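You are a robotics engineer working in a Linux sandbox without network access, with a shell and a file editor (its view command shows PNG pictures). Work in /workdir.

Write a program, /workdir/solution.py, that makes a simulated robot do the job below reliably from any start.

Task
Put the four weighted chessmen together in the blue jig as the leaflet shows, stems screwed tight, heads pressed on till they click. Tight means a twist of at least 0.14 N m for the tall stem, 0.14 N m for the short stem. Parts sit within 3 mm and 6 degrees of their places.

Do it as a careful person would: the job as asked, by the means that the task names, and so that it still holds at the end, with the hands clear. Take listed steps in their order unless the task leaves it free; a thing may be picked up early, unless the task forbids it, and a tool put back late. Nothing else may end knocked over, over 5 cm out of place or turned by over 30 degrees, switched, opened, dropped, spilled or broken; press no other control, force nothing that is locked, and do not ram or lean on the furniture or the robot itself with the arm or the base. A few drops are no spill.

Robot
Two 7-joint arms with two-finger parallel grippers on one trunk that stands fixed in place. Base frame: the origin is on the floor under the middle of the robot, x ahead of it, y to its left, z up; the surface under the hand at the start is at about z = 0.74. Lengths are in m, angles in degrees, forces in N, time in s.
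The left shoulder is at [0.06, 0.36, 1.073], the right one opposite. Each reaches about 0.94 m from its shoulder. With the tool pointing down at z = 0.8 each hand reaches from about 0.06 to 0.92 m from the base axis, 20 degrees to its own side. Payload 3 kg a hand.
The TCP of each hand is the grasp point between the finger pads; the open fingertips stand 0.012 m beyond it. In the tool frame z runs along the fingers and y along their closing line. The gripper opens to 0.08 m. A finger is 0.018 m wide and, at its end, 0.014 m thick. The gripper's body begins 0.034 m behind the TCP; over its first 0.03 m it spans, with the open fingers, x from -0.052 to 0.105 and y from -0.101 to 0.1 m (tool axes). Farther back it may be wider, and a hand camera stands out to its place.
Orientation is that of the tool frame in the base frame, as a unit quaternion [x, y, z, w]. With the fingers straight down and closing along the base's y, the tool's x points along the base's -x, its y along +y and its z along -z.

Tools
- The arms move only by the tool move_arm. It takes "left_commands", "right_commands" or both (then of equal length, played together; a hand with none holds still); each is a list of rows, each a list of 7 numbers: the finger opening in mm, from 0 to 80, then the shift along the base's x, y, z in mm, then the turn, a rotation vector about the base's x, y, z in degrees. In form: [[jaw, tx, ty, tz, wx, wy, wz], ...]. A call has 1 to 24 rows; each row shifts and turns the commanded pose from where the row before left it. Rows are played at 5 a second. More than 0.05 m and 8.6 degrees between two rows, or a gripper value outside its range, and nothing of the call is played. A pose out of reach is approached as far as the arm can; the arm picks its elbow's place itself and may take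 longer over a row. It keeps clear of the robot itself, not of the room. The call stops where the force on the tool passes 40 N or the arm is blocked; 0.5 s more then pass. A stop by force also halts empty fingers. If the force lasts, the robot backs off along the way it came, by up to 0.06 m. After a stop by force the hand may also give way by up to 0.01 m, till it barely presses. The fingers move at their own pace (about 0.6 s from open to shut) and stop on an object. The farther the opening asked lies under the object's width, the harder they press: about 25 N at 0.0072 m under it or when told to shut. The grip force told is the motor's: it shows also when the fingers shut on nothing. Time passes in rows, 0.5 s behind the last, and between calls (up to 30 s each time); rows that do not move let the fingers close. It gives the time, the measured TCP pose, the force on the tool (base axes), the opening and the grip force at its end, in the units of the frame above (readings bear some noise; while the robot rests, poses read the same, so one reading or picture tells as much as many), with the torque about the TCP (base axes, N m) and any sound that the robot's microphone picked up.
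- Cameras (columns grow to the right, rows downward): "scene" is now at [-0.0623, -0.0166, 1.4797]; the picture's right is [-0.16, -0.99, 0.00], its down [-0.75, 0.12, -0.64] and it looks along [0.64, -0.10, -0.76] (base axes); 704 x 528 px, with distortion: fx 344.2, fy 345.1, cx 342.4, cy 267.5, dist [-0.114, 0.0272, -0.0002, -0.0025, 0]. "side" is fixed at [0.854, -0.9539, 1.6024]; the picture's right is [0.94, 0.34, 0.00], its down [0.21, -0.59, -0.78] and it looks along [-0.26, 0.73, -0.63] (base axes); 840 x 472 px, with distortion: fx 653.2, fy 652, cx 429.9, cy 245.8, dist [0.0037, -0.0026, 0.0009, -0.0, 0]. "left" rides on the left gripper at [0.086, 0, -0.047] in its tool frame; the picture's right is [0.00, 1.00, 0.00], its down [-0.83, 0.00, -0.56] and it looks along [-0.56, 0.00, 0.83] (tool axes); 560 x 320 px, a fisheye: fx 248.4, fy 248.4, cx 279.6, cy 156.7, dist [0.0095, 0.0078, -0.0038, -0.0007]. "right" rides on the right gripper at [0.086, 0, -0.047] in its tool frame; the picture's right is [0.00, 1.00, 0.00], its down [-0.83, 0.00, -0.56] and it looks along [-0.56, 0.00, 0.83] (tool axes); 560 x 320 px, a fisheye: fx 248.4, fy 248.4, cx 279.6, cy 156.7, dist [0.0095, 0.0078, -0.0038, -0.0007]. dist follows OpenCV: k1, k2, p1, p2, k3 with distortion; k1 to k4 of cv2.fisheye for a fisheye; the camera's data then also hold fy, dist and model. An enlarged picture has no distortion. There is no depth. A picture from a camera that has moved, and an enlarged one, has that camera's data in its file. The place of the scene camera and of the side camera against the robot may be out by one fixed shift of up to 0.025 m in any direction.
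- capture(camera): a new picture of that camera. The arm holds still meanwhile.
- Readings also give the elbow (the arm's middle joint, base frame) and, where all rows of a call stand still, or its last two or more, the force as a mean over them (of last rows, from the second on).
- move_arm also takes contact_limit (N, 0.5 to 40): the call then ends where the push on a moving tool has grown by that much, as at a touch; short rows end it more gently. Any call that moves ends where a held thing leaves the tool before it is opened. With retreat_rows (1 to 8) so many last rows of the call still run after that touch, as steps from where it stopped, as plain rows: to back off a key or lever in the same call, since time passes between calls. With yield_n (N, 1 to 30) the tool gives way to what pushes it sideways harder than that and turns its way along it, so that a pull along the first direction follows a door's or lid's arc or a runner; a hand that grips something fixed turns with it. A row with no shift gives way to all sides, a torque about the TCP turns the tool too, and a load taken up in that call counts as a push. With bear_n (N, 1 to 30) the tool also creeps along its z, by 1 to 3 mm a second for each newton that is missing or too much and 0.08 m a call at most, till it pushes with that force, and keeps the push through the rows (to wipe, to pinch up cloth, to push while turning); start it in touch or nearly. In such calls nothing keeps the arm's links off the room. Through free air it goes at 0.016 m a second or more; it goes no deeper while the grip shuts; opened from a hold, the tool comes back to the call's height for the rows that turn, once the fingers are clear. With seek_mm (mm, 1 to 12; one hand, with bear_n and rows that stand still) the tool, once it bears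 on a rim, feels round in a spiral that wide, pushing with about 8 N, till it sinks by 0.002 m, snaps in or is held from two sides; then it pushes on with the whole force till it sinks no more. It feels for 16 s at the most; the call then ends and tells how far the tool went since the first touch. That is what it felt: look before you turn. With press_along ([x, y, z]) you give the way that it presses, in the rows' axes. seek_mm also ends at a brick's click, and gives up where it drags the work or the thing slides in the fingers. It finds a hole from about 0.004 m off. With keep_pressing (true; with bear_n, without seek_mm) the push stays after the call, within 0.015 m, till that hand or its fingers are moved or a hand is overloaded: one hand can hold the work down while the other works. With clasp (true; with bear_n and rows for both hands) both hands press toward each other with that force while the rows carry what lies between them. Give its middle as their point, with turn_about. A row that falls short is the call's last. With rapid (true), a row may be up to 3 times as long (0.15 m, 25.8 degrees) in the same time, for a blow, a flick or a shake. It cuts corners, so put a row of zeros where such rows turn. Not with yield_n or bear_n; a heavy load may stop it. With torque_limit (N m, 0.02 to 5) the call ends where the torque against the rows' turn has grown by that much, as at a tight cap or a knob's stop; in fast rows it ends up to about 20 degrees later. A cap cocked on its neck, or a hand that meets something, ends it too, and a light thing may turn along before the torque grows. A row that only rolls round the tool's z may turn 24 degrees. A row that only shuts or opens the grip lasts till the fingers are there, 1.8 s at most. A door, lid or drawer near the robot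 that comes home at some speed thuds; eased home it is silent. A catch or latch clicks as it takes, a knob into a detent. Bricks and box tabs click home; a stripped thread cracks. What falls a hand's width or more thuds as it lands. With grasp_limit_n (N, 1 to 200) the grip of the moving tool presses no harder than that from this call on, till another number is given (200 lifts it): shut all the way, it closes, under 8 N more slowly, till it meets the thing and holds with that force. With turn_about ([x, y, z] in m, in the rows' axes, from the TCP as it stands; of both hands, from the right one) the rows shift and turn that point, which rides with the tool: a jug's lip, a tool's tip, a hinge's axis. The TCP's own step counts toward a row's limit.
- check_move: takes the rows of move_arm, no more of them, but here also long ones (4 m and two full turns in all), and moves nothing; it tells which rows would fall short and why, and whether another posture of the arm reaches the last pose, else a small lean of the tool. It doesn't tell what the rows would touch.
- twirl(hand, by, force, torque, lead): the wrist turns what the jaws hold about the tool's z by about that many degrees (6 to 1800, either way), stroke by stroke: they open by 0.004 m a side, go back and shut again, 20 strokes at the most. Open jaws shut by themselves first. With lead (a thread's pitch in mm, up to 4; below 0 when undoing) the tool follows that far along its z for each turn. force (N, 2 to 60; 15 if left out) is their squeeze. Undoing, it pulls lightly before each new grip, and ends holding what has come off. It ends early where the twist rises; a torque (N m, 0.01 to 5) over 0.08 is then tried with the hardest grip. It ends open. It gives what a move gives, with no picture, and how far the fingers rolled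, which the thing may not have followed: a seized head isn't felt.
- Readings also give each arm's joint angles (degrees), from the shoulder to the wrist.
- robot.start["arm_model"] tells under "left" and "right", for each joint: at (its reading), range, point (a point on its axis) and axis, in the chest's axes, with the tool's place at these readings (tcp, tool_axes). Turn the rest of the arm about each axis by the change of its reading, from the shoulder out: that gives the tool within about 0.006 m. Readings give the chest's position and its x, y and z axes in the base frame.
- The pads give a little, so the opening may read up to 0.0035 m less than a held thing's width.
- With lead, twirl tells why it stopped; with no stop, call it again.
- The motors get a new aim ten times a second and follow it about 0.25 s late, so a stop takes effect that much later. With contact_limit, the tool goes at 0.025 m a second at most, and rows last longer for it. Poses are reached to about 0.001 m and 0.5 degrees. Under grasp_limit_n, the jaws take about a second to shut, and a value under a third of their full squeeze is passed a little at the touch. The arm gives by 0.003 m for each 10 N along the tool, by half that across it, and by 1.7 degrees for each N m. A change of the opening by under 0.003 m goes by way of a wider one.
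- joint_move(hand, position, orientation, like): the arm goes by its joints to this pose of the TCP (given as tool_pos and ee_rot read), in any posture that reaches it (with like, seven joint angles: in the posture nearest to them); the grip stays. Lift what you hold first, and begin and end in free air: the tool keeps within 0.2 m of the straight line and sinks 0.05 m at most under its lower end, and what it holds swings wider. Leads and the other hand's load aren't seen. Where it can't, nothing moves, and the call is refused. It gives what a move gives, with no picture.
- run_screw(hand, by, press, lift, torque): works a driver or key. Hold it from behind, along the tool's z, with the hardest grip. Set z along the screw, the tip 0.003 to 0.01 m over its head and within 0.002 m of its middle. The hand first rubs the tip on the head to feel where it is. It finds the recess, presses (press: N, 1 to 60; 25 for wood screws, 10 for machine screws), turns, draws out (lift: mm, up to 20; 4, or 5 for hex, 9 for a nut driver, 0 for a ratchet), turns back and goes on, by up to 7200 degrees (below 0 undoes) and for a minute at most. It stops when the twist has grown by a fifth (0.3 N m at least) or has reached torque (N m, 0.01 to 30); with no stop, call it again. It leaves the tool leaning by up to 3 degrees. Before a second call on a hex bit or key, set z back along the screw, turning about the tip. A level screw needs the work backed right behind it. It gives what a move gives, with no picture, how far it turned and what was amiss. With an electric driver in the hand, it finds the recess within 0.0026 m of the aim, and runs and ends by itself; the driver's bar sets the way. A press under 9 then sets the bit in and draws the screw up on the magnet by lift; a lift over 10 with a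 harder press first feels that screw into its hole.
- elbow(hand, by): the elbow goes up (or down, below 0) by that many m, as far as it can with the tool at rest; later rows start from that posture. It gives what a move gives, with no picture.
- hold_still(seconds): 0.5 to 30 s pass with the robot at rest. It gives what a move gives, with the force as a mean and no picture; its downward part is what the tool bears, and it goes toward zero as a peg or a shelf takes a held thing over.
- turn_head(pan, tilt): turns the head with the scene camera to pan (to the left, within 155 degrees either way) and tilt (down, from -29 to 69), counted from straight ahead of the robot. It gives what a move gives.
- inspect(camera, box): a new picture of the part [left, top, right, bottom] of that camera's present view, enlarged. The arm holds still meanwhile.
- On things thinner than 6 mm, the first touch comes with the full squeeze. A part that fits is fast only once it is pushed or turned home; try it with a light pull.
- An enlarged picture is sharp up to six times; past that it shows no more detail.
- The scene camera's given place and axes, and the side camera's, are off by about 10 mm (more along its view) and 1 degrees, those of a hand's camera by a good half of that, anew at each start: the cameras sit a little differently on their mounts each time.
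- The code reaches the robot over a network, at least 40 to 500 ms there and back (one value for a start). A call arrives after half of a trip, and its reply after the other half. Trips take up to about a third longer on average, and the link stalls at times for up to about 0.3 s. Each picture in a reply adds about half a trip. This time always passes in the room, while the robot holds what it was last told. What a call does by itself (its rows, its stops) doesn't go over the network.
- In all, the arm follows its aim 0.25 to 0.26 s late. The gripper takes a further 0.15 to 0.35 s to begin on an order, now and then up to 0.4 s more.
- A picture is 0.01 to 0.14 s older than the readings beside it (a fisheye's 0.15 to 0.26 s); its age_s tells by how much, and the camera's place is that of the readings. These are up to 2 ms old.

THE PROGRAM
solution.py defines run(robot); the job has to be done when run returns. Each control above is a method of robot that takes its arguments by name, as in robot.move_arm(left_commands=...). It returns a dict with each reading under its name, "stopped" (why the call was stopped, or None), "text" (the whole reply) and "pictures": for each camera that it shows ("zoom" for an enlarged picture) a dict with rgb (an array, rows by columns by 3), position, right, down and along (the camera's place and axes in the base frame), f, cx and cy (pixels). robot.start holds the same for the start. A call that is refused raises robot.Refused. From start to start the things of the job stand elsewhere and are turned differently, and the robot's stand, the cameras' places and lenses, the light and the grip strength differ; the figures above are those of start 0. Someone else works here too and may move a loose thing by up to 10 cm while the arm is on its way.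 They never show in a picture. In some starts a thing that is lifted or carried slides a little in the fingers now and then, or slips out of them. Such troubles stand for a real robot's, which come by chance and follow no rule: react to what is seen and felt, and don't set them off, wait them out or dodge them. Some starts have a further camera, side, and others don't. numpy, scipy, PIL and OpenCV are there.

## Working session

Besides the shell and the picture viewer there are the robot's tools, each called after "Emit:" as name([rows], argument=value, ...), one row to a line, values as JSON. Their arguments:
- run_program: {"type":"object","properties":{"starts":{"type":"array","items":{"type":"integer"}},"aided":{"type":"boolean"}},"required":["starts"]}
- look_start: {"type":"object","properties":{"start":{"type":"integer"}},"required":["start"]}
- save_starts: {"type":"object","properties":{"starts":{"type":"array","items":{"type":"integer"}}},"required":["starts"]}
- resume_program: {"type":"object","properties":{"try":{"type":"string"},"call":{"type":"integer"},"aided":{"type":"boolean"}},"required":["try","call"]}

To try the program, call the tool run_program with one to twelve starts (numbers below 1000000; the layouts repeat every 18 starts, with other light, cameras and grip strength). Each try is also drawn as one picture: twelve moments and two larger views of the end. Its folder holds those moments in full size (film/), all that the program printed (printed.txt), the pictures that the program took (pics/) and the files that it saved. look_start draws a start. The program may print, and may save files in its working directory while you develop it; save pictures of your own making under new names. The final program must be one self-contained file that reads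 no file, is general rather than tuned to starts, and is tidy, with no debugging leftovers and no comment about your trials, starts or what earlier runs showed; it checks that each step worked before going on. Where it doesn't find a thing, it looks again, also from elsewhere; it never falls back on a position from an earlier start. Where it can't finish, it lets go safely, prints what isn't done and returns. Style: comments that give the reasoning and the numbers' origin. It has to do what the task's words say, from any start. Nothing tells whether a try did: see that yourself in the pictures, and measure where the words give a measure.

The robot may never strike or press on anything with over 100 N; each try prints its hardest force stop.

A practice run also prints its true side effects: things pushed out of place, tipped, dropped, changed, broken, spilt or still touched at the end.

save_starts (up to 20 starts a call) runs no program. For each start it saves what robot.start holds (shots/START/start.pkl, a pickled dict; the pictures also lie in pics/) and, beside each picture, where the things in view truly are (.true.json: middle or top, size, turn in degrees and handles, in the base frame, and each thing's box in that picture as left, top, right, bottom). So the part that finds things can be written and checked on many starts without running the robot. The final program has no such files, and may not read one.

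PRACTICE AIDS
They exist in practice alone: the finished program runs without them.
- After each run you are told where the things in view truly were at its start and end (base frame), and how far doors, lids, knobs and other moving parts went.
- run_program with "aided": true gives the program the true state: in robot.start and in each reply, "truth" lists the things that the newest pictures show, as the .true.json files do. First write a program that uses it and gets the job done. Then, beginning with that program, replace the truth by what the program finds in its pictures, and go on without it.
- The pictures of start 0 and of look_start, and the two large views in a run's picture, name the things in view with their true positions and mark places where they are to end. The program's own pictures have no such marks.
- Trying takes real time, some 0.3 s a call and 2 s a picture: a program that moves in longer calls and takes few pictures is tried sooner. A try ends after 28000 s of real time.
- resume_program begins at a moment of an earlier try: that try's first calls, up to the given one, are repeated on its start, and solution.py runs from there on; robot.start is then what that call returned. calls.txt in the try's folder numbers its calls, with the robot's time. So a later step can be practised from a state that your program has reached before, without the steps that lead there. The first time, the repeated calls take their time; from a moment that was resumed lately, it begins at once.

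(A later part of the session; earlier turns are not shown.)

View /workdir/pics/a.png

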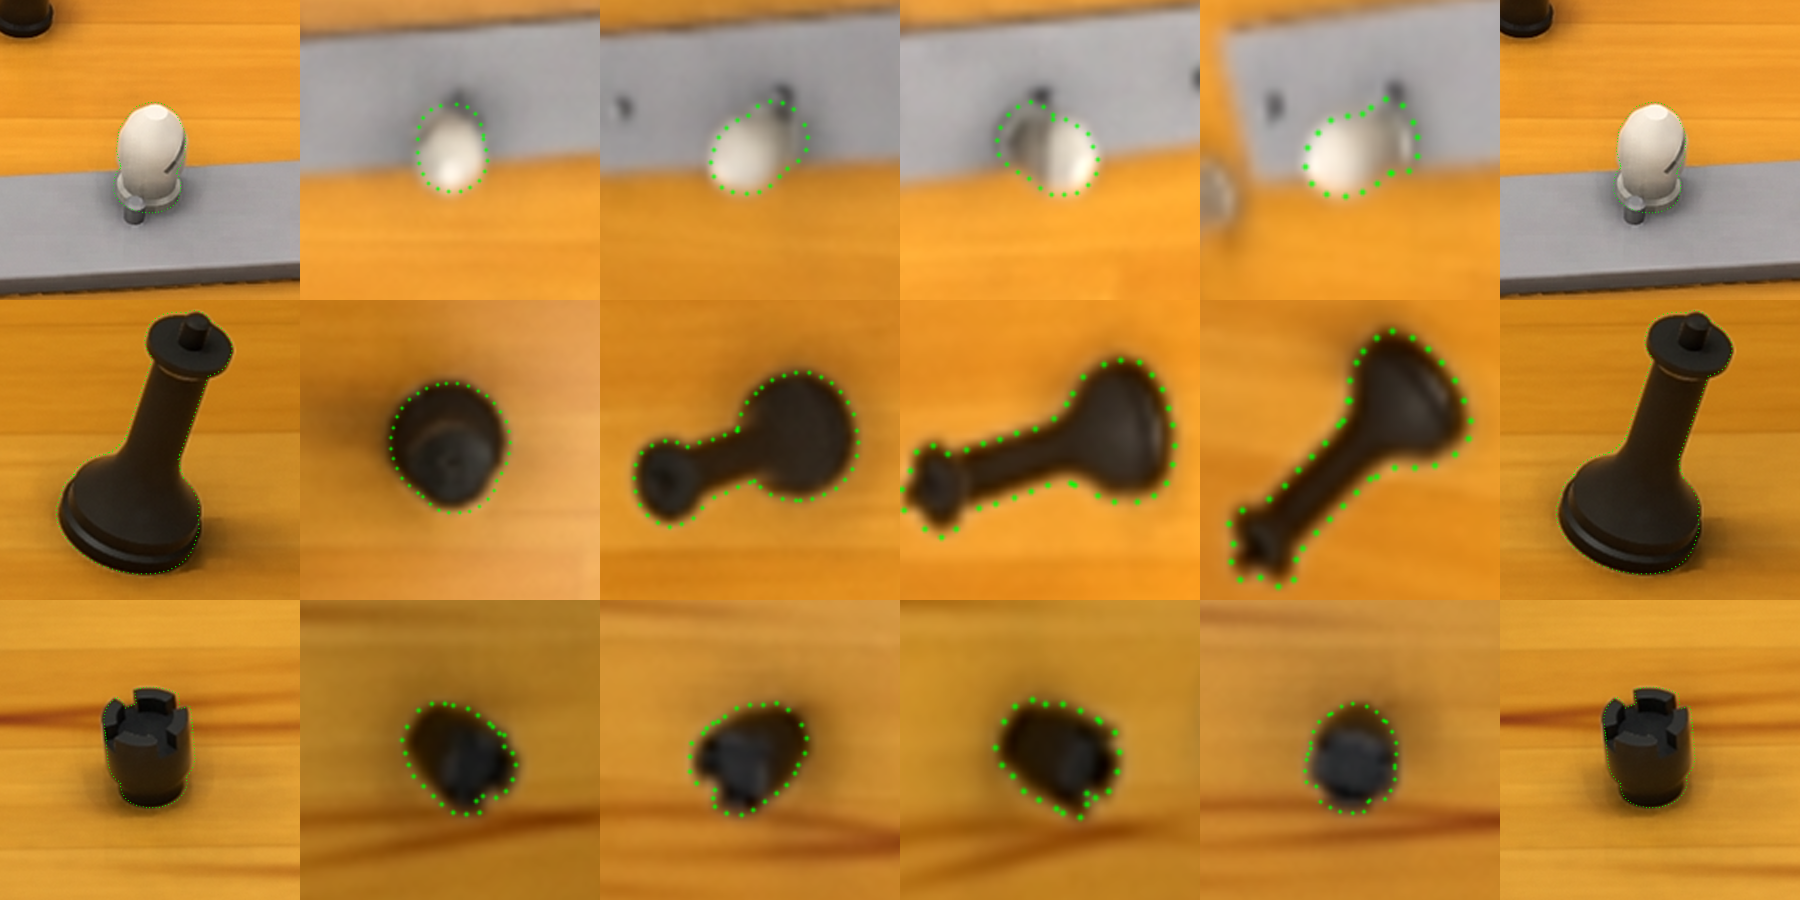

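```bash
cd /workdir; ls; ls dev dev/src data; wc -l dev/src/*.py; cat dev/src/10_base.py dev/src/15_shapes.py
```

```text
data
dev
pics
runs
shots
solution.py
start0
tools_montage.py
tools_stats.py
tools_stats2.py
data:
012_0
012_1
012_10
012_11
012_12
012_15
012_16
012_17
012_2
012_3
012_6
012_8
cal012.pkl

dev:
_all.py
base.py
c1.py
data.py
e1.py
e2.py
e3.py
e4.py
e5.py
e6.py
e7.py
e8.py
hand_old.py
jigfit.py
k008.npy
lib.py
mont.py
rect.py
showlog.sh
src
t1.py
t2.py
t3.py
t4.py
t5.py
t6.py
t7.py
t8.py
truth.py

dev/src:
10_base.py
15_shapes.py
20_vision.py
25_find.py
27_table.py
30_arm.py
   46 dev/src/10_base.py
  160 dev/src/15_shapes.py
  256 dev/src/20_vision.py
   84 dev/src/25_find.py
  115 dev/src/27_table.py
  107 dev/src/30_arm.py
  768 total
import functools
import itertools
import math

import cv2
import numpy as np
from scipy.spatial import ConvexHull, cKDTree
from scipy.spatial.transform import Rotation

# Lengths are in mm and angles in degrees throughout; only the robot's own calls use metres.
UP = np.array([0.0, 0.0, 1.0])


def turn(vector):
    """The matrix of a rotation vector."""
    return cv2.Rodrigues(np.radians(np.asarray(vector, float)))[0]


def turn_between(a, b):
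    """The rotation vector, in base axes, that takes orientation a to b."""
    return Rotation.from_matrix(b @ a.T).as_rotvec(degrees=True)


def about_z(angle):
    return turn([0, 0, angle])


def tool_axes(yaw, lean=0.0):
    """Fingers down, closing line level. A positive lean lowers the camera's side of the hand."""
    return about_z(yaw) @ turn([0, -lean, 0]) @ np.diag([-1.0, 1.0, -1.0])


def yaw_of(tool):
    return math.degrees(math.atan2(-tool[0, 1], tool[1, 1]))


def bearing(vector):
    return math.degrees(math.atan2(vector[1], vector[0]))


def wrap(angle, period=360.0):
    return (angle + period / 2) % period - period / 2


def length(vector):
    return float(np.linalg.norm(vector))


# ---------------------------------------------------------------------------------------------------------
# The things of the job. Sizes were measured in enlarged pictures of the parts. A shape is a list of convex
# pieces, each given by its corners; z is the part's axis and z = 0 its underside.

def lathe(*rings, sides=24, centre=(0.0, 0.0)):
    """A convex piece turned from (radius, height) pairs."""
    angles = np.arange(sides) * 2 * math.pi / sides
    return np.vstack([np.c_[centre[0] + r * np.cos(angles), centre[1] + r * np.sin(angles), np.full(sides, z)]
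                      for r, z in rings])


def block(xs, ys, zs):
    return np.array(list(itertools.product(xs, ys, zs)), float)


def hexagon(flats, *heights):
    return lathe(*[(flats / math.sqrt(3), z) for z in heights], sides=6)


def foot_shape(flats):
    return [hexagon(flats, 0, 14), lathe((3.9, 14), (3.9, 34), sides=12)]


def stem_shape(rim, waist, collar):
    return [lathe((rim, 0), (rim, 5), (rim - 1.5, 6.2)), lathe((rim - 1.5, 6), (rim - 1.5, 11.3), waist[0]),
            lathe(*waist), lathe(waist[1], (7.5, 31)), lathe((7.5, 31), (7.5, collar - 7)),
            lathe((7.5, collar - 7), (11, collar - 3), (11, collar)),
            lathe((3.35, collar), (3.35, collar + 8), sides=12)]


def ring_of(count, radius, start=0.0):
    return [about_z(start + i * 360 / count)[:2, 0] * radius for i in range(count)]


NECK = [lathe((10, 0), (10, 3), (8.5, 4.2)), lathe((8.5, 4), (8.5, 13.5))]
MERLON = np.array([(r * math.cos(a), r * math.sin(a), z) for z in (22, 28) for r, half in ((13, 0.55), (9.5, 0.46))
                   for a in np.linspace(-half, half, 5)])


def skin_of(pieces, spacing=3.0):
    """Points all over the surface, for measuring clearances."""
    points = []
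    for piece in pieces:
        for a, b, c in piece[ConvexHull(piece).simplices]:
            count = math.ceil(max(length(a - b), length(b - c), length(a - c)) / spacing)
            u, v = np.argwhere(np.tri(count + 1)[::-1]).T[:, :, None] / count
            points.append(a + u * (b - a) + v * (c - a))
    return thin_out(np.vstack(points), spacing)


def thin_out(points, spacing):
    return points[np.unique(np.rint(points / spacing), axis=0, return_index=True)[1]]


class Kind:
    """A sort of part: its shape, where the fingers take it, and after what turn it looks the same."""

    def __init__(self, name, pieces, grip_at, grip_width, middle, period=0, shown=None):
        self.name, self.pieces, self.period = name, pieces, period
        self.role = name.split()[-1]
        self.grip_at, self.grip_width, self.middle = grip_at, grip_width, middle
        self.shown = shown or pieces
        self.corners = np.vstack(pieces)
        self.height = self.corners[:, 2].max()
        self.radius = np.hypot(*self.corners[:, :2].T).max()
        self.skin = skin_of(pieces)

    def upright_axes(self):
        step = {'rack': 3, 'foot': 12}.get(self.role, 45)
        return [about_z(yaw) for yaw in range(0, max(1, self.period), step)]

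    def fallen_axes(self):
        """The ways it can lie: at each tilt where its middle is lower than at the tilts next to it."""
        spin = about_z(30 if self.role == 'foot' else 90)
        poses = [turn([0, tilt, 0]) @ spin for tilt in range(182)]
        level = np.array([-((self.corners - UP * self.middle) @ axes[2]).min() for axes in poses])
        rests = [i for i in range(45, 181) if level[i] <= level[max(0, i - 8):i + 9].min()]
        return [about_z(yaw) @ poses[i] for i in rests for yaw in range(0, 360 if i < 178 else 1, 12)]


def weight_kind(name, width):
    # Polished steel mirrors the table in its side, so only the top face shows a dependable outline.
    return Kind(name, [lathe((width / 2, 0), (width / 2, 10))], 14.0, width, 5,
                shown=[lathe((width / 2, 10), sides=36)])


LARGE_FOOT = Kind('large foot', foot_shape(46), 18.5, 46, 8, 60)
SMALL_FOOT = Kind('small foot', foot_shape(40), 18.5, 40, 8, 60)
LARGE_WEIGHT = weight_kind('large weight', 28)
SMALL_WEIGHT = weight_kind('small weight', 23)
TALL_STEM = Kind('tall stem', stem_shape(19, [(12.5, 17.5), (9, 25)], 73), 56, 15, 30)
SHORT_STEM = Kind('short stem', stem_shape(16.5, [(10.4, 16.5), (8.4, 24)], 53), 42, 15, 22)
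KING = Kind('king head', NECK + [lathe((8.5, 13.5), (13, 26), (13, 28), (7, 31)),
                                 block((-2.25, 2.25), (-2.25, 2.25), (31, 46)),
                                 block((-7, 7), (-2.25, 2.25), (37, 42))], 24, 26, 19, 180)
QUEEN = Kind('queen head', NECK + [lathe((8.5, 13.5), (14, 28), (14, 30)), lathe((6, 30), (4, 32), (0.1, 33))]
             + [lathe((1.7, 30), (1.7, 31.5), (0.8, 32.5), sides=6, centre=c) for c in ring_of(8, 11.7)],
             24, 28, 19, 45)
BISHOP = Kind('bishop head', [NECK[0], lathe((8.5, 4), (8.5, 10)),
                              lathe((8.5, 10), (10.2, 16), (10, 22), (7, 29), (3.5, 32))], 20, 20.4, 16)
ROOK = Kind('rook head', [lathe((10, 0), (10, 6)), lathe((10, 6), (13, 10), (13, 22))]
            + [MERLON @ about_z(45 + 90 * i).T for i in range(4)], 19, 26, 14, 90)
RACK_PLATE = block((-115, 115), (-22, 22), (0, 8))
RACK = Kind('grey rack', [RACK_PLATE] + [lathe((3.2, 8), (3.2, 16), centre=(x, 0)) for x in (-90, -30, 30, 90)],
            0, 0, 4, 180, shown=[RACK_PLATE])

# The jig's x runs along its row of pockets from the rook to the king, its y from the back to the labels.
JIG = Kind('blue jig', [block((-152, 152), (-36, 46), (0, 13))], 0, 0, 6, 360)
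JIG_TABS = skin_of([block((side * 152, side * 172), (-12, 12), (0, 11)) for side in (-1, 1)])
POCKET_FLOOR, POCKET_PLAY = 8.0, 1.2

# The leaflet's chessmen: the pocket's place along the jig, the colour, and the parts from the bottom up.
CHESSMEN = {
    'rook': (-114, 'black', (SMALL_FOOT, SMALL_WEIGHT, SHORT_STEM, ROOK)),
    'bishop': (-38, 'white', (SMALL_FOOT, SMALL_WEIGHT, SHORT_STEM, BISHOP)),
    'queen': (38, 'black', (LARGE_FOOT, LARGE_WEIGHT, TALL_STEM, QUEEN)),
    'king': (114, 'white', (LARGE_FOOT, LARGE_WEIGHT, TALL_STEM, KING)),
}


class Thing:
    """A part, the rack or the jig, where it is believed to be; `score` is how much of its outline was seen."""

    def __init__(self, kind, tone, at, axes, score=0.0):
        self.kind, self.tone, self.score = kind, tone, score
        self.at, self.axes = np.array(at, float), np.array(axes, float)

    def __str__(self):
        return f'{self.tone} {self.kind.name}'

    def moved(self, at=None, axes=None):
        return Thing(self.kind, self.tone, self.at if at is None else at, self.axes if axes is None else axes)

    def place(self, points):
        return np.asarray(points, float) @ self.axes.T + self.at

    def local(self, points):
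        return (points - self.at) @ self.axes

    @property
    def centre(self):
        return self.at + self.axes[:, 2] * self.kind.middle

    @property
    def tilt(self):
        return math.degrees(math.acos(np.clip(self.axes[2, 2], -1, 1)))

    @property
    def yaw(self):
        return bearing(self.axes[:, 0])

    @property
    def skin(self):
        return self.place(self.kind.skin)

    def overlaps(self, other):
        mine, others = (t.place(UP * np.linspace(4, t.kind.height - 4, 8)[:, None]) for t in (self, other))
        return np.linalg.norm(mine[:, None] - others, axis=2).min() < 0.4 * (self.kind.grip_width + other.kind.grip_width)
```

```bash
cd /workdir; cat dev/src/20_vision.py
```

```text
# ---------------------------------------------------------------------------------------------------------
# Seeing: outlines of the known shapes are laid on the edges in the pictures.

class View:
    """A picture with its camera. `mount` corrects the camera's given place and axes, in the camera's own axes."""

    def __init__(self, picture, camera, mount):
        self.lens, self.camera, self.layers = picture, camera, {}
        self.size = np.array(picture['rgb'].shape[1::-1])
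        u, _, vt = np.linalg.svd([picture['right'], picture['down'], picture['along']])
        self.given = np.array(picture['position']) * 1000, (u @ vt).T
        self.correct(mount)

    def correct(self, mount):
        self.eye = self.given[0] + self.given[1] @ mount[:3]
        self.axes = self.given[1] @ turn(mount[3:])

    def project(self, points):
        lens = self.lens
        seen = (points - self.eye) @ self.axes
        xy = seen[..., :2] / np.maximum(seen[..., 2:], 1e-3)
        r2 = (xy ** 2).sum(-1, keepdims=True)
        if lens.get('model') == 'fisheye':
            r = np.sqrt(r2) + 1e-9
            angle = np.arctan(r)
            xy = xy * angle * np.polyval([*lens['dist'][::-1], 1], angle ** 2) / r
        elif lens.get('model'):
            k1, k2, p1, p2, k3 = lens['dist']
            xy = (xy * np.polyval([k3, k2, k1, 1], r2) + 2 * xy * (xy @ [p2, p1])[..., None] + r2 * [p2, p1])
        return xy * [lens['f'], lens.get('fy', lens['f'])] + [lens['cx'], lens['cy']]

    def sharpness(self, point):
        """Pixels for each mm at that point."""
        return self.lens['f'] / length(point - self.eye)

    def shows(self, point, margin=0.0):
        return not np.isnan(self.sample('steel', point + np.array([[margin, 0, 0], [-margin, 0, 0],
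                                                                   [0, margin, 0], [0, -margin, 0]]))).any()

    def layer(self, name):
        """Each tone has a measure that rises from a thing of that tone to the wood or the jig around it."""
        if name not in self.layers:
            rgb = cv2.GaussianBlur(self.lens['rgb'].astype(np.float32), (0, 0), 0.6)
            red, _, blue = cv2.split(rgb)
            high, low = rgb.max(2), rgb.min(2)
            self.layers = {'black': high, 'white': high - 1.35 * low, 'steel': high - low, 'blue': red - blue,
                           'pocket': 3 * blue, 'warmth': (red - blue) / (red + blue + 20)}
            if self.lens.get('model') == 'fisheye':
                # The fingers fill the bottom of a hand's picture, and the lens leaves its corners black.
                rows, columns = np.indices(high.shape)
                off_axis = np.hypot(columns - self.lens['cx'], rows - self.lens['cy']) / self.lens['f']
                for layer in self.layers.values():
                    layer[(rows > self.lens['cy'] + 0.27 * self.lens['f']) | (off_axis > 1.0)] = np.nan
        return self.layers[name]

    def wood(self):
        """The table's warmth and brightness in this picture; it is the warmest large thing in any of them."""
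        warmth, light = self.layer('warmth')[::3, ::3], self.layer('black')[::3, ::3]
        table = warmth > 0.35
        return (np.median(warmth[table]), np.median(light[table])) if table.mean() > 0.03 else (0.6, 190.0)

    def lookup(self, name, pixels):
        flat = np.clip(pixels, -9, 9999).astype(np.float32).reshape(-1, pixels.shape[-2], 2)
        values = cv2.remap(self.layer(name), flat, None, cv2.INTER_LINEAR, borderValue=np.nan)
        return values.reshape(pixels.shape[:-1])

    def sample(self, name, points):
        return self.lookup(name, self.project(points))


def unit(vectors):
    return vectors / (np.linalg.norm(vectors, axis=-1, keepdims=True) + 1e-9)


def outline(pieces, eye, spacing):
    """Points on the outline of a union of convex pieces as seen from `eye`, and the outward normals there."""
    middle = np.vstack(pieces).mean(0)
    distance = length(middle - eye)
    axes = about_z(bearing(middle - eye)) @ turn([0, math.degrees(math.acos((middle - eye)[2] / distance)), 0])

    def flatten(points):
        seen = (points - eye) @ axes
        return seen[:, :2] / seen[:, 2:] * distance

    hulls, points, tangents = [], [], []
    for piece in pieces:
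        flat = flatten(piece).astype(np.float32)
        loop = cv2.convexHull(flat, returnPoints=False)[:, 0]
        hulls.append(flat[loop])
        loop = np.append(loop, loop[0])
        run = np.append(0, np.hypot(*(flat[loop[1:]] - flat[loop[:-1]]).T).cumsum())
        marks = np.arange(spacing / 2, run[-1], spacing)
        side = np.searchsorted(run, marks) - 1
        edge = piece[loop[side + 1]] - piece[loop[side]]
        points.append(piece[loop[side]] + edge * ((marks - run[side]) / (run[side + 1] - run[side]))[:, None])
        tangents.append(edge)
    points = np.vstack(points)
    normals = unit(np.cross(np.vstack(tangents), points - eye))
    if len(pieces) > 1:
        # A point is on the union's outline if half a mm farther out no piece covers the view.
        low = np.vstack(hulls).min(0) - 2
        cover = np.zeros(((np.vstack(hulls).max(0) - low + 2) * 5).astype(int)[::-1], np.uint8)
        for hull in hulls:
            cv2.fillConvexPoly(cover, np.rint((hull - low) * 5).astype(np.int32), 1)
        column, row = np.rint((flatten(points + 0.5 * normals) - low) * 5).astype(int).T
        free = cover[row, column] == 0
        points, normals = points[free], normals[free]
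    return points, normals


def outline_of(thing, view, spacing=None):
    spacing = spacing or max(0.8, 2.0 / view.sharpness(thing.at), thing.kind.radius / 40)
    return outline([thing.place(piece) for piece in thing.kind.shown], view.eye, spacing)


def find_edges(view, layer, points, normals, reach):
    """For each outline point, how far out (mm) the layer rises most steeply, and a weight from 0 to 1 for that.

    Points outside the picture get the weight NaN."""
    pixel = 1 / view.sharpness(points.mean(0))
    step = max(pixel / 2, reach / 24)
    span = max(1, round(max(pixel, 0.25) / step))
    count = math.ceil(max(reach, 1.5 * pixel) / step)
    offsets = np.arange(-count - span, count + span + 1) * step
    start = view.project(points)
    pixels = start[:, None] + (view.project(points + normals) - start)[:, None] * offsets[:, None]
    profile = view.lookup(layer, pixels)
    rise = profile[:, 2 * span:] - profile[:, :-2 * span]
    unseen = np.isnan(rise).any(1)
    rise[unseen] = 0
    best = (rise * (1 - 0.4 * np.linspace(-1, 1, rise.shape[1]) ** 2))[:, 1:-1].argmax(1) + 1
    before, peak, after = (rise[np.arange(len(best)), best + k] for k in (-1, 0, 1))
    fraction = np.clip((after - before) / (2 * np.maximum(2 * peak - before - after, 1e-3)), -1, 1)
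    weight = np.clip((peak - 8) / 25, 0, 1)
    return offsets[best + span] + fraction * step, np.where(unseen, np.nan, weight)


def solve_robustly(rows, misses, weights, noise, prior_rows, prior_misses):
    """Least squares in which edges that belong to something else lose their say."""
    change = np.zeros(rows.shape[1])
    for widen in (3.0, 2.0, 1.3, 1.0, 1.0):
        say = weights / (1 + ((rows @ change - misses) / (noise * widen)) ** 2) ** 2 / noise ** 2
        normal = (rows * say[:, None]).T
        change = np.linalg.solve(normal @ rows + prior_rows.T @ prior_rows,
                                 normal @ misses + prior_rows.T @ prior_misses)
    return change


def motion_rows(points, normals, pivot):
    """How far each outline point moves along its normal for a shift (mm) and a turn (degrees) about `pivot`."""
    return np.c_[normals, np.radians(np.cross(points - pivot, normals))]


def fit(thing, views, slack, reaches=(3.0, 1.5, 1.0), frame=np.eye(3)):
    """The thing moved so that its outline lies on the pictures' edges, with its score.

    `slack` is how far it may be expected to shift (mm) and turn (degrees) along the axes of `frame`."""
    views = [view for view in views if view.shows(thing.centre)]
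    fitted, total = thing.moved(), np.zeros(6)
    if not views:
        return fitted
    prior = np.kron(np.eye(2), frame.T) / np.array(slack)[:, None]
    for reach in reaches:
        found = []
        for view in views:
            points, normals = outline_of(fitted, view)
            misses, weights = find_edges(view, thing.tone, points, normals, reach)
            noise = math.hypot(0.12, 0.4 / view.sharpness(thing.at), reach / 6)
            found.append(np.c_[motion_rows(points, normals, fitted.centre), misses, weights, 0 * misses + noise])
        found = np.vstack(found)
        found = found[~np.isnan(found[:, 7])]
        if len(found) < 10:
            return thing.moved()
        rows, (misses, weights, noise) = found[:, :6], found[:, 6:].T
        # Neighbouring points share their errors, so they count for a quarter each.
        change = solve_robustly(rows, misses, weights / 4, noise, prior, -prior @ total)
        total += change
        centre, fitted.axes = fitted.centre + change[:3], turn(change[3:]) @ fitted.axes
        fitted.at = centre - fitted.axes[:, 2] * thing.kind.middle
        fitted.score = float(np.mean(weights * np.exp(-((rows @ change - misses) / (noise + 0.3)) ** 2)))
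    return fitted


def pocket_rims(jig, eye):
    points, normals = [], []
    for along, _, kinds in CHESSMEN.values():
        corners = jig.place(hexagon(kinds[0].grip_width + POCKET_PLAY, JIG.height) + [along, 0, 0])
        for a, b in zip(corners, np.roll(corners, -1, 0)):
            points.append(a + (b - a) * np.linspace(0.15, 0.85, 6)[:, None])
            normals.append(unit(np.cross(b - a, eye - points[-1])))
    return np.vstack(points), np.vstack(normals)


def calibrate(jig, views, mounts):
    """Finds the jig, the table's height and each camera's true mount from the jig's edges in all these views.

    A wrong mount moves the jig differently in views with different wrist turns, which tells the two apart.
    The unknowns are six for the jig, six for each camera, and three for the noise in each view's axes."""
    cameras = sorted({view.camera for view in views})
    views = [view for view in views if any(view.shows(jig.place([x, 0, 0])) for x in (-114, 0, 114))]
    doubt = np.r_[50, 50, 1.5, 0.01, 0.01, 10, np.tile([12, 12, 12, 1, 1, 1], len(cameras)), [0.04] * 3 * len(views)]
    total = np.r_[np.zeros(6), np.concatenate([mounts[camera] for camera in cameras]), np.zeros(3 * len(views))]
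    columns = [np.r_[6 + 6 * cameras.index(view.camera) + np.arange(6), 6 + 6 * len(cameras) + 3 * i + np.arange(3)]
               for i, view in enumerate(views)]
    for reach in (40, 25, 12, 6, 3, 1.5, 1, 1):
        found = []
        for view, own in zip(views, columns):
            view.correct(total[own[:6]] + np.r_[0, 0, 0, total[own[6:]]])
            points, normals = outline_of(jig, view)
            edges = [('blue', points, normals)]
            if reach <= 3:
                # Shadow and reflection blur the lower edges, so the fine rounds take the top face alone.
                top = jig.local(points)[:, 2] > JIG.height - 0.1
                edges = [('blue', points[top], normals[top]), ('pocket', *pocket_rims(jig, view.eye))]
            for layer, points, normals in edges:
                misses, weights = find_edges(view, layer, points, normals, reach)
                rows = np.zeros((len(points), len(total)))
                rows[:, :6] = motion_rows(points, normals, jig.at)
                camera_rows = -motion_rows(points, normals, view.eye) @ np.kron(np.eye(2), view.axes)
                rows[:, own] = np.c_[camera_rows, camera_rows[:, 3:]]
                noise = math.hypot(0.07, 0.3 / view.sharpness(jig.at), reach / 10)
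                found.append(np.c_[rows, misses, weights, 0 * misses + noise][~np.isnan(weights)])
        found = np.vstack(found)
        rows, (misses, weights, noise) = found[:, :-3], found[:, -3:].T
        change = solve_robustly(rows, misses, weights / 4, noise, np.diag(1 / doubt), -total / doubt)
        total += change
        jig = jig.moved(jig.at + change[:3], about_z(change[5]) @ jig.axes)
        jig.score = float(np.mean(weights * (abs(rows @ change - misses) < 2.5 * noise)))
    for i, camera in enumerate(cameras):
        mounts[camera] = total[6 + 6 * i:12 + 6 * i]
    return jig


# The part of the table that the arms can reach, in cells of 2 mm.
CELL = 2.0
GRID = np.stack(np.meshgrid(np.arange(240, 1100, CELL), np.arange(-720, 720, CELL), [0.0], indexing='ij'), -1)[:, :, 0]


def disc(width):
    return cv2.getStructuringElement(cv2.MORPH_ELLIPSE, (int(width / CELL) | 1,) * 2)


def spot_jig(view, table):
    """The jig's rough place: the largest blue patch of its shape on the table, or None."""
    blue = (view.sample('warmth', GRID + UP * (table + JIG.height)) < -0.25).astype(np.uint8)
    patches = cv2.findContours(cv2.morphologyEx(blue, cv2.MORPH_CLOSE, disc(14)), cv2.RETR_EXTERNAL,
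                               cv2.CHAIN_APPROX_SIMPLE)[0]
    for patch in sorted(patches, key=cv2.contourArea, reverse=True)[:1]:
        middle, (a, b), angle = cv2.minAreaRect(GRID[patch[:, 0, 1], patch[:, 0, 0], :2].astype(np.float32))
        if 270 < max(a, b) < 390 and 60 < min(a, b) < 125:
            # The labels face the robot, which puts the king on its left.
            return Thing(JIG, 'blue', [*middle, table], about_z((angle if a > b else angle + 90) % 180))
    return None
```

```bash
cd /workdir; cat dev/src/25_find.py dev/src/27_table.py
```

```text
def not_bare(views, jig, height):
    """The grid's cells at that height where the views agree that they see neither wood nor jig."""
    seen, bare = np.zeros(GRID.shape[:2]), np.zeros(GRID.shape[:2])
    by_jig = (abs(jig.local(GRID)[..., :2]) < [210, 90]).all(-1)
    for view in views:
        pixels = view.project(GRID + UP * (jig.at[2] + height))
        warmth, light = view.lookup('warmth', pixels), view.lookup('black', pixels)
        seen += ~np.isnan(warmth)
        # Black parts mirror the wood's colour, but far darker.
        bare += (warmth > 0.6 * view.wood[0]) & (light > 0.5 * view.wood[1]) | (warmth < -0.25) & by_jig
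    return cv2.morphologyEx(((seen > 0) & (bare <= 0.2 * seen)).astype(np.uint8), cv2.MORPH_OPEN, disc(6))


def best_views(views, point, count=5):
    """The sharpest views of a point, each from a different place."""
    chosen = []
    for view in sorted(views, key=lambda v: (not v.shows(point, 40), -v.sharpness(point))):
        if len(chosen) < count and view.shows(point, 12) and all(length(view.eye - v.eye) > 5 for v in chosen):
            chosen.append(view)
    return chosen


def tone_fits(thing, views):
    """Whether the inside of the outline has the thing's colour: not that of wood, and light or dark as due."""
    warmth, light = [], []
    for view in views:
        points, normals = outline_of(thing, view, 3.0)
        warmth.append(view.sample('warmth', points - 3 * normals) / view.wood[0])
        light.append(view.sample('black', points - 3 * normals) / view.wood[1])
    warmth, light = np.concatenate(warmth), np.concatenate(light)
    warmth, light = warmth[~np.isnan(warmth)], light[~np.isnan(light)]
    if len(light) == 0 or not -0.4 < np.median(warmth) < 0.75:
        return False
    return thing.tone == 'steel' or (np.median(light) < 0.4) == (thing.tone == 'black')


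def best_place(kind, tones, axes, floor, spots, views):
    """For each tone, the thing at the spot where its outline meets the most contrast."""
    centre = np.r_[spots.mean(0), floor - ((kind.corners - UP * kind.middle) @ axes[2]).min()]
    thing = Thing(kind, None, centre - axes[:, 2] * kind.middle, axes)
    shifts = np.c_[spots - centre[:2], np.zeros(len(spots))]
    contrast = np.zeros((len(tones), len(spots)))
    for view in views:
        points, normals = outline_of(thing, view, max(3.0, kind.radius / 10))
        moved = (view.project(centre + shifts) - view.project(centre))[:, None]
        inside, outside = (view.project(points + side * normals) + moved for side in (-1.5, 1.5))
        for i, tone in enumerate(tones):
            rise = np.nan_to_num(view.lookup(tone, outside) - view.lookup(tone, inside))
            contrast[i] += np.clip(rise / 60, 0, 1).mean(1) / len(views)
    return [Thing(kind, tone, thing.at + shifts[row.argmax()], axes, row.max()) for tone, row in zip(tones, contrast)]


def patches(cells):
    """The places of the cells in each connected patch; long patches come in pieces of 70 mm at most."""
    count, labels = cv2.connectedComponents(cells)
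    for label in range(1, count):
        spots = GRID[labels == label][:, :2]
        size = np.ptp(spots, axis=0) + 1
        piece = (spots - spots.min(0)) // (size / np.ceil(size / 70))
        for index in np.unique(piece, axis=0):
            yield spots[(piece == index).all(1)]


def search(wanted, cells, views, floors, fallen=False):
    """The well-fitting places for the wanted (kind, tone) pairs among these cells of the grid, the best first."""
    found = []
    for near in patches(cells) if wanted else ():
        heights = floors(near)
        seeing = best_views(views, np.r_[near.mean(0), heights[0] + 15])
        guesses = []
        for kind in dict.fromkeys(kind for kind, _ in wanted) if seeing else ():
            tones = sorted({tone for k, tone in wanted if k is kind})
            tried = [guess for floor in heights for axes in (kind.fallen_axes() if fallen else kind.upright_axes())
                     for guess in best_place(kind, tones, axes, floor, near, seeing[:4])]
            for tone in tones:
                guesses += sorted((g for g in tried if g.tone == tone), key=lambda g: -g.score)[:1 + fallen]
        guesses = [g for g in sorted(guesses, key=lambda g: -g.score) if g.score > 0.3 and tone_fits(g, seeing)]
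        for guess in guesses[:3]:
            spin = 20 if guess.kind.period or fallen else 0.1
            tip = 8 if fallen else 0.3
            found.append(fit(guess, seeing, [3, 3, 1.5, tip, tip, spin]))
    return sorted(found, key=lambda thing: -thing.score)


class Table:
    """What is known of the table: the jig, the rack, the loose and the seated parts, and the furniture."""

    def __init__(self, jig):
        self.jig, self.rack, self.loose = jig, None, []
        self.seated = {name: [] for name in CHESSMEN}
        self.built_over = np.zeros(GRID.shape[:2], np.uint8)
        self.furniture = np.zeros((0, 3))

    @property
    def level(self):
        return self.jig.at[2]

    def tone(self, name, stage):
        return 'steel' if CHESSMEN[name][2][stage].role == 'weight' else CHESSMEN[name][1]

    def home(self, name, stage):
        """A part as it sits in the finished chessman. The stem's hollow covers the weight and meets the foot."""
        along, _, kinds = CHESSMEN[name]
        height = POCKET_FLOOR + (0, 14, 14, 14 + kinds[2].height - 9)[stage]
        return Thing(kinds[stage], self.tone(name, stage), self.jig.place([along, 0, height]), self.jig.axes)

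    def unseated(self):
        return [(kinds[stage], self.tone(name, stage)) for name, (_, _, kinds) in CHESSMEN.items()
                for stage in range(len(self.seated[name]), 4)]

    def missing(self):
        wanted = self.unseated()
        for thing in self.loose:
            if (thing.kind, thing.tone) in wanted:
                wanted.remove((thing.kind, thing.tone))
        return wanted

    def floor_at(self, spots):
        """The height that a part would rest on at each of these places."""
        spots = np.c_[np.atleast_2d(spots)[:, :2], np.zeros(len(np.atleast_2d(spots)))]
        height = np.zeros(len(spots))
        if self.rack:
            height[(abs(self.rack.local(spots)[:, :2]) < RACK_PLATE.max(0)[:2]).all(1)] = RACK_PLATE[:, 2].max()
        local = self.jig.local(spots)[:, :2]
        height[((local > JIG.corners.min(0)[:2]) & (local < JIG.corners.max(0)[:2])).all(1)] = JIG.height
        for name, (along, _, kinds) in CHESSMEN.items():
            inside = np.hypot(local[:, 0] - along, local[:, 1]) < kinds[0].grip_width / 2
            height[inside] = POCKET_FLOOR + (14 if self.seated[name] else 0)
        return self.level + height

    def floors(self, spots):
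        heights, counts = np.unique(self.floor_at(spots), return_counts=True)
        return heights[counts > 0.1 * len(spots)]

    def map_furniture(self, views, overview):
        """Whatever is far wider than a part is furniture: the leaflet, the spools and the table's edges."""
        taken = cv2.morphologyEx(not_bare(views, self.jig, 0), cv2.MORPH_CLOSE, disc(8))
        wide = cv2.morphologyEx(taken, cv2.MORPH_OPEN, disc(76))
        wide = cv2.morphologyEx(taken & cv2.dilate(wide, disc(40)), cv2.MORPH_OPEN, disc(32))
        behind = np.maximum.accumulate(wide * (GRID[..., 0] > self.jig.at[0] + 100), axis=0)
        self.built_over = wide | behind
        # The leaflet leans back by 25 to 30 degrees and is 290 high; the spools rise straight to 75.
        height = np.minimum(np.cumsum(behind, axis=0) * CELL / math.tan(math.radians(22)) + 5, 290) * behind
        on_table = GRID + UP * self.level
        paper = ((overview.sample('warmth', on_table) < 0.35 * overview.wood[0])
                 & (overview.sample('black', on_table) > 0.8 * overview.wood[1])).astype(np.uint8)
        paper = cv2.dilate(cv2.morphologyEx(paper, cv2.MORPH_OPEN, disc(12)), disc(50))
        height = cv2.dilate(np.maximum(height, 75 * behind * (1 - paper)), np.ones((1, 13)))
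        lower = cv2.erode(height, np.ones((5, 5)))
        self.furniture = np.vstack([on_table[::2, ::2][((height >= z) & (lower < z + 6))[::2, ::2]] + UP * z
                                    for z in range(2, 285, 6)])

    def find_rack(self, views, taken):
        # Of what stands free on the table, only the rack is this long.
        bar = cv2.morphologyEx(taken, cv2.MORPH_OPEN, disc(24))
        count, labels, stats, _ = cv2.connectedComponentsWithStats(bar)
        for label in range(1, count):
            if stats[label, 2:4].max() * CELL > 150:
                spots = GRID[labels == label][::3, :2]
                seeing = best_views(views, np.r_[spots.mean(0), self.level])
                guess = max((best_place(RACK, ['steel'], axes, self.level, spots, seeing)[0]
                             for axes in RACK.upright_axes()), key=lambda thing: thing.score)
                rack = fit(guess, seeing, [5, 5, 0.1, 0.01, 0.01, 5])
                if rack.score > 0.3:
                    self.rack = rack

    def take_stock(self, views):
        """Finds the loose parts anew in these views; those out of sight stay as they were known."""
        taken = (not_bare(views, self.jig, 9) | not_bare(views, self.jig, 20)) & ~cv2.dilate(self.built_over, disc(14))
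        taken = cv2.morphologyEx(taken, cv2.MORPH_CLOSE, disc(12))
        self.find_rack(views, taken)
        self.loose = [thing for thing in self.loose if not best_views(views, thing.centre)]
        seated = [thing for stack in self.seated.values() for thing in stack]

        def unexplained():
            skin = np.vstack([thing.skin for thing in self.loose + seated] + [np.zeros((1, 3))])
            cells = taken.copy()
            cells[taken > 0] = cKDTree(skin[:, :2]).query(GRID[taken > 0][:, :2])[0] > 5
            return cv2.morphologyEx(cells, cv2.MORPH_OPEN, disc(6))

        def accept(found, least):
            for thing in found:
                if (thing.score > least and (thing.kind, thing.tone) in self.missing()
                        and not any(thing.overlaps(other) for other in self.loose + seated)):
                    self.loose.append(thing)

        # True parts score 0.6 to 0.85, wrong shapes laid on them less than 0.5.
        upright = search(self.missing(), unexplained(), views, self.floors)
        accept(upright, 0.58)
        fallen = search(self.missing(), unexplained(), views, self.floors, fallen=True)
        accept(sorted(upright + fallen, key=lambda thing: -thing.score), 0.35)
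        return upright, fallen  # DEV

    def obstacles(self, without=()):
        things = [self.jig, self.rack, *self.loose, *itertools.chain(*self.seated.values())]
        return np.vstack([thing.skin for thing in things if thing and thing not in without]
                         + [self.jig.place(JIG_TABS), self.furniture])
```

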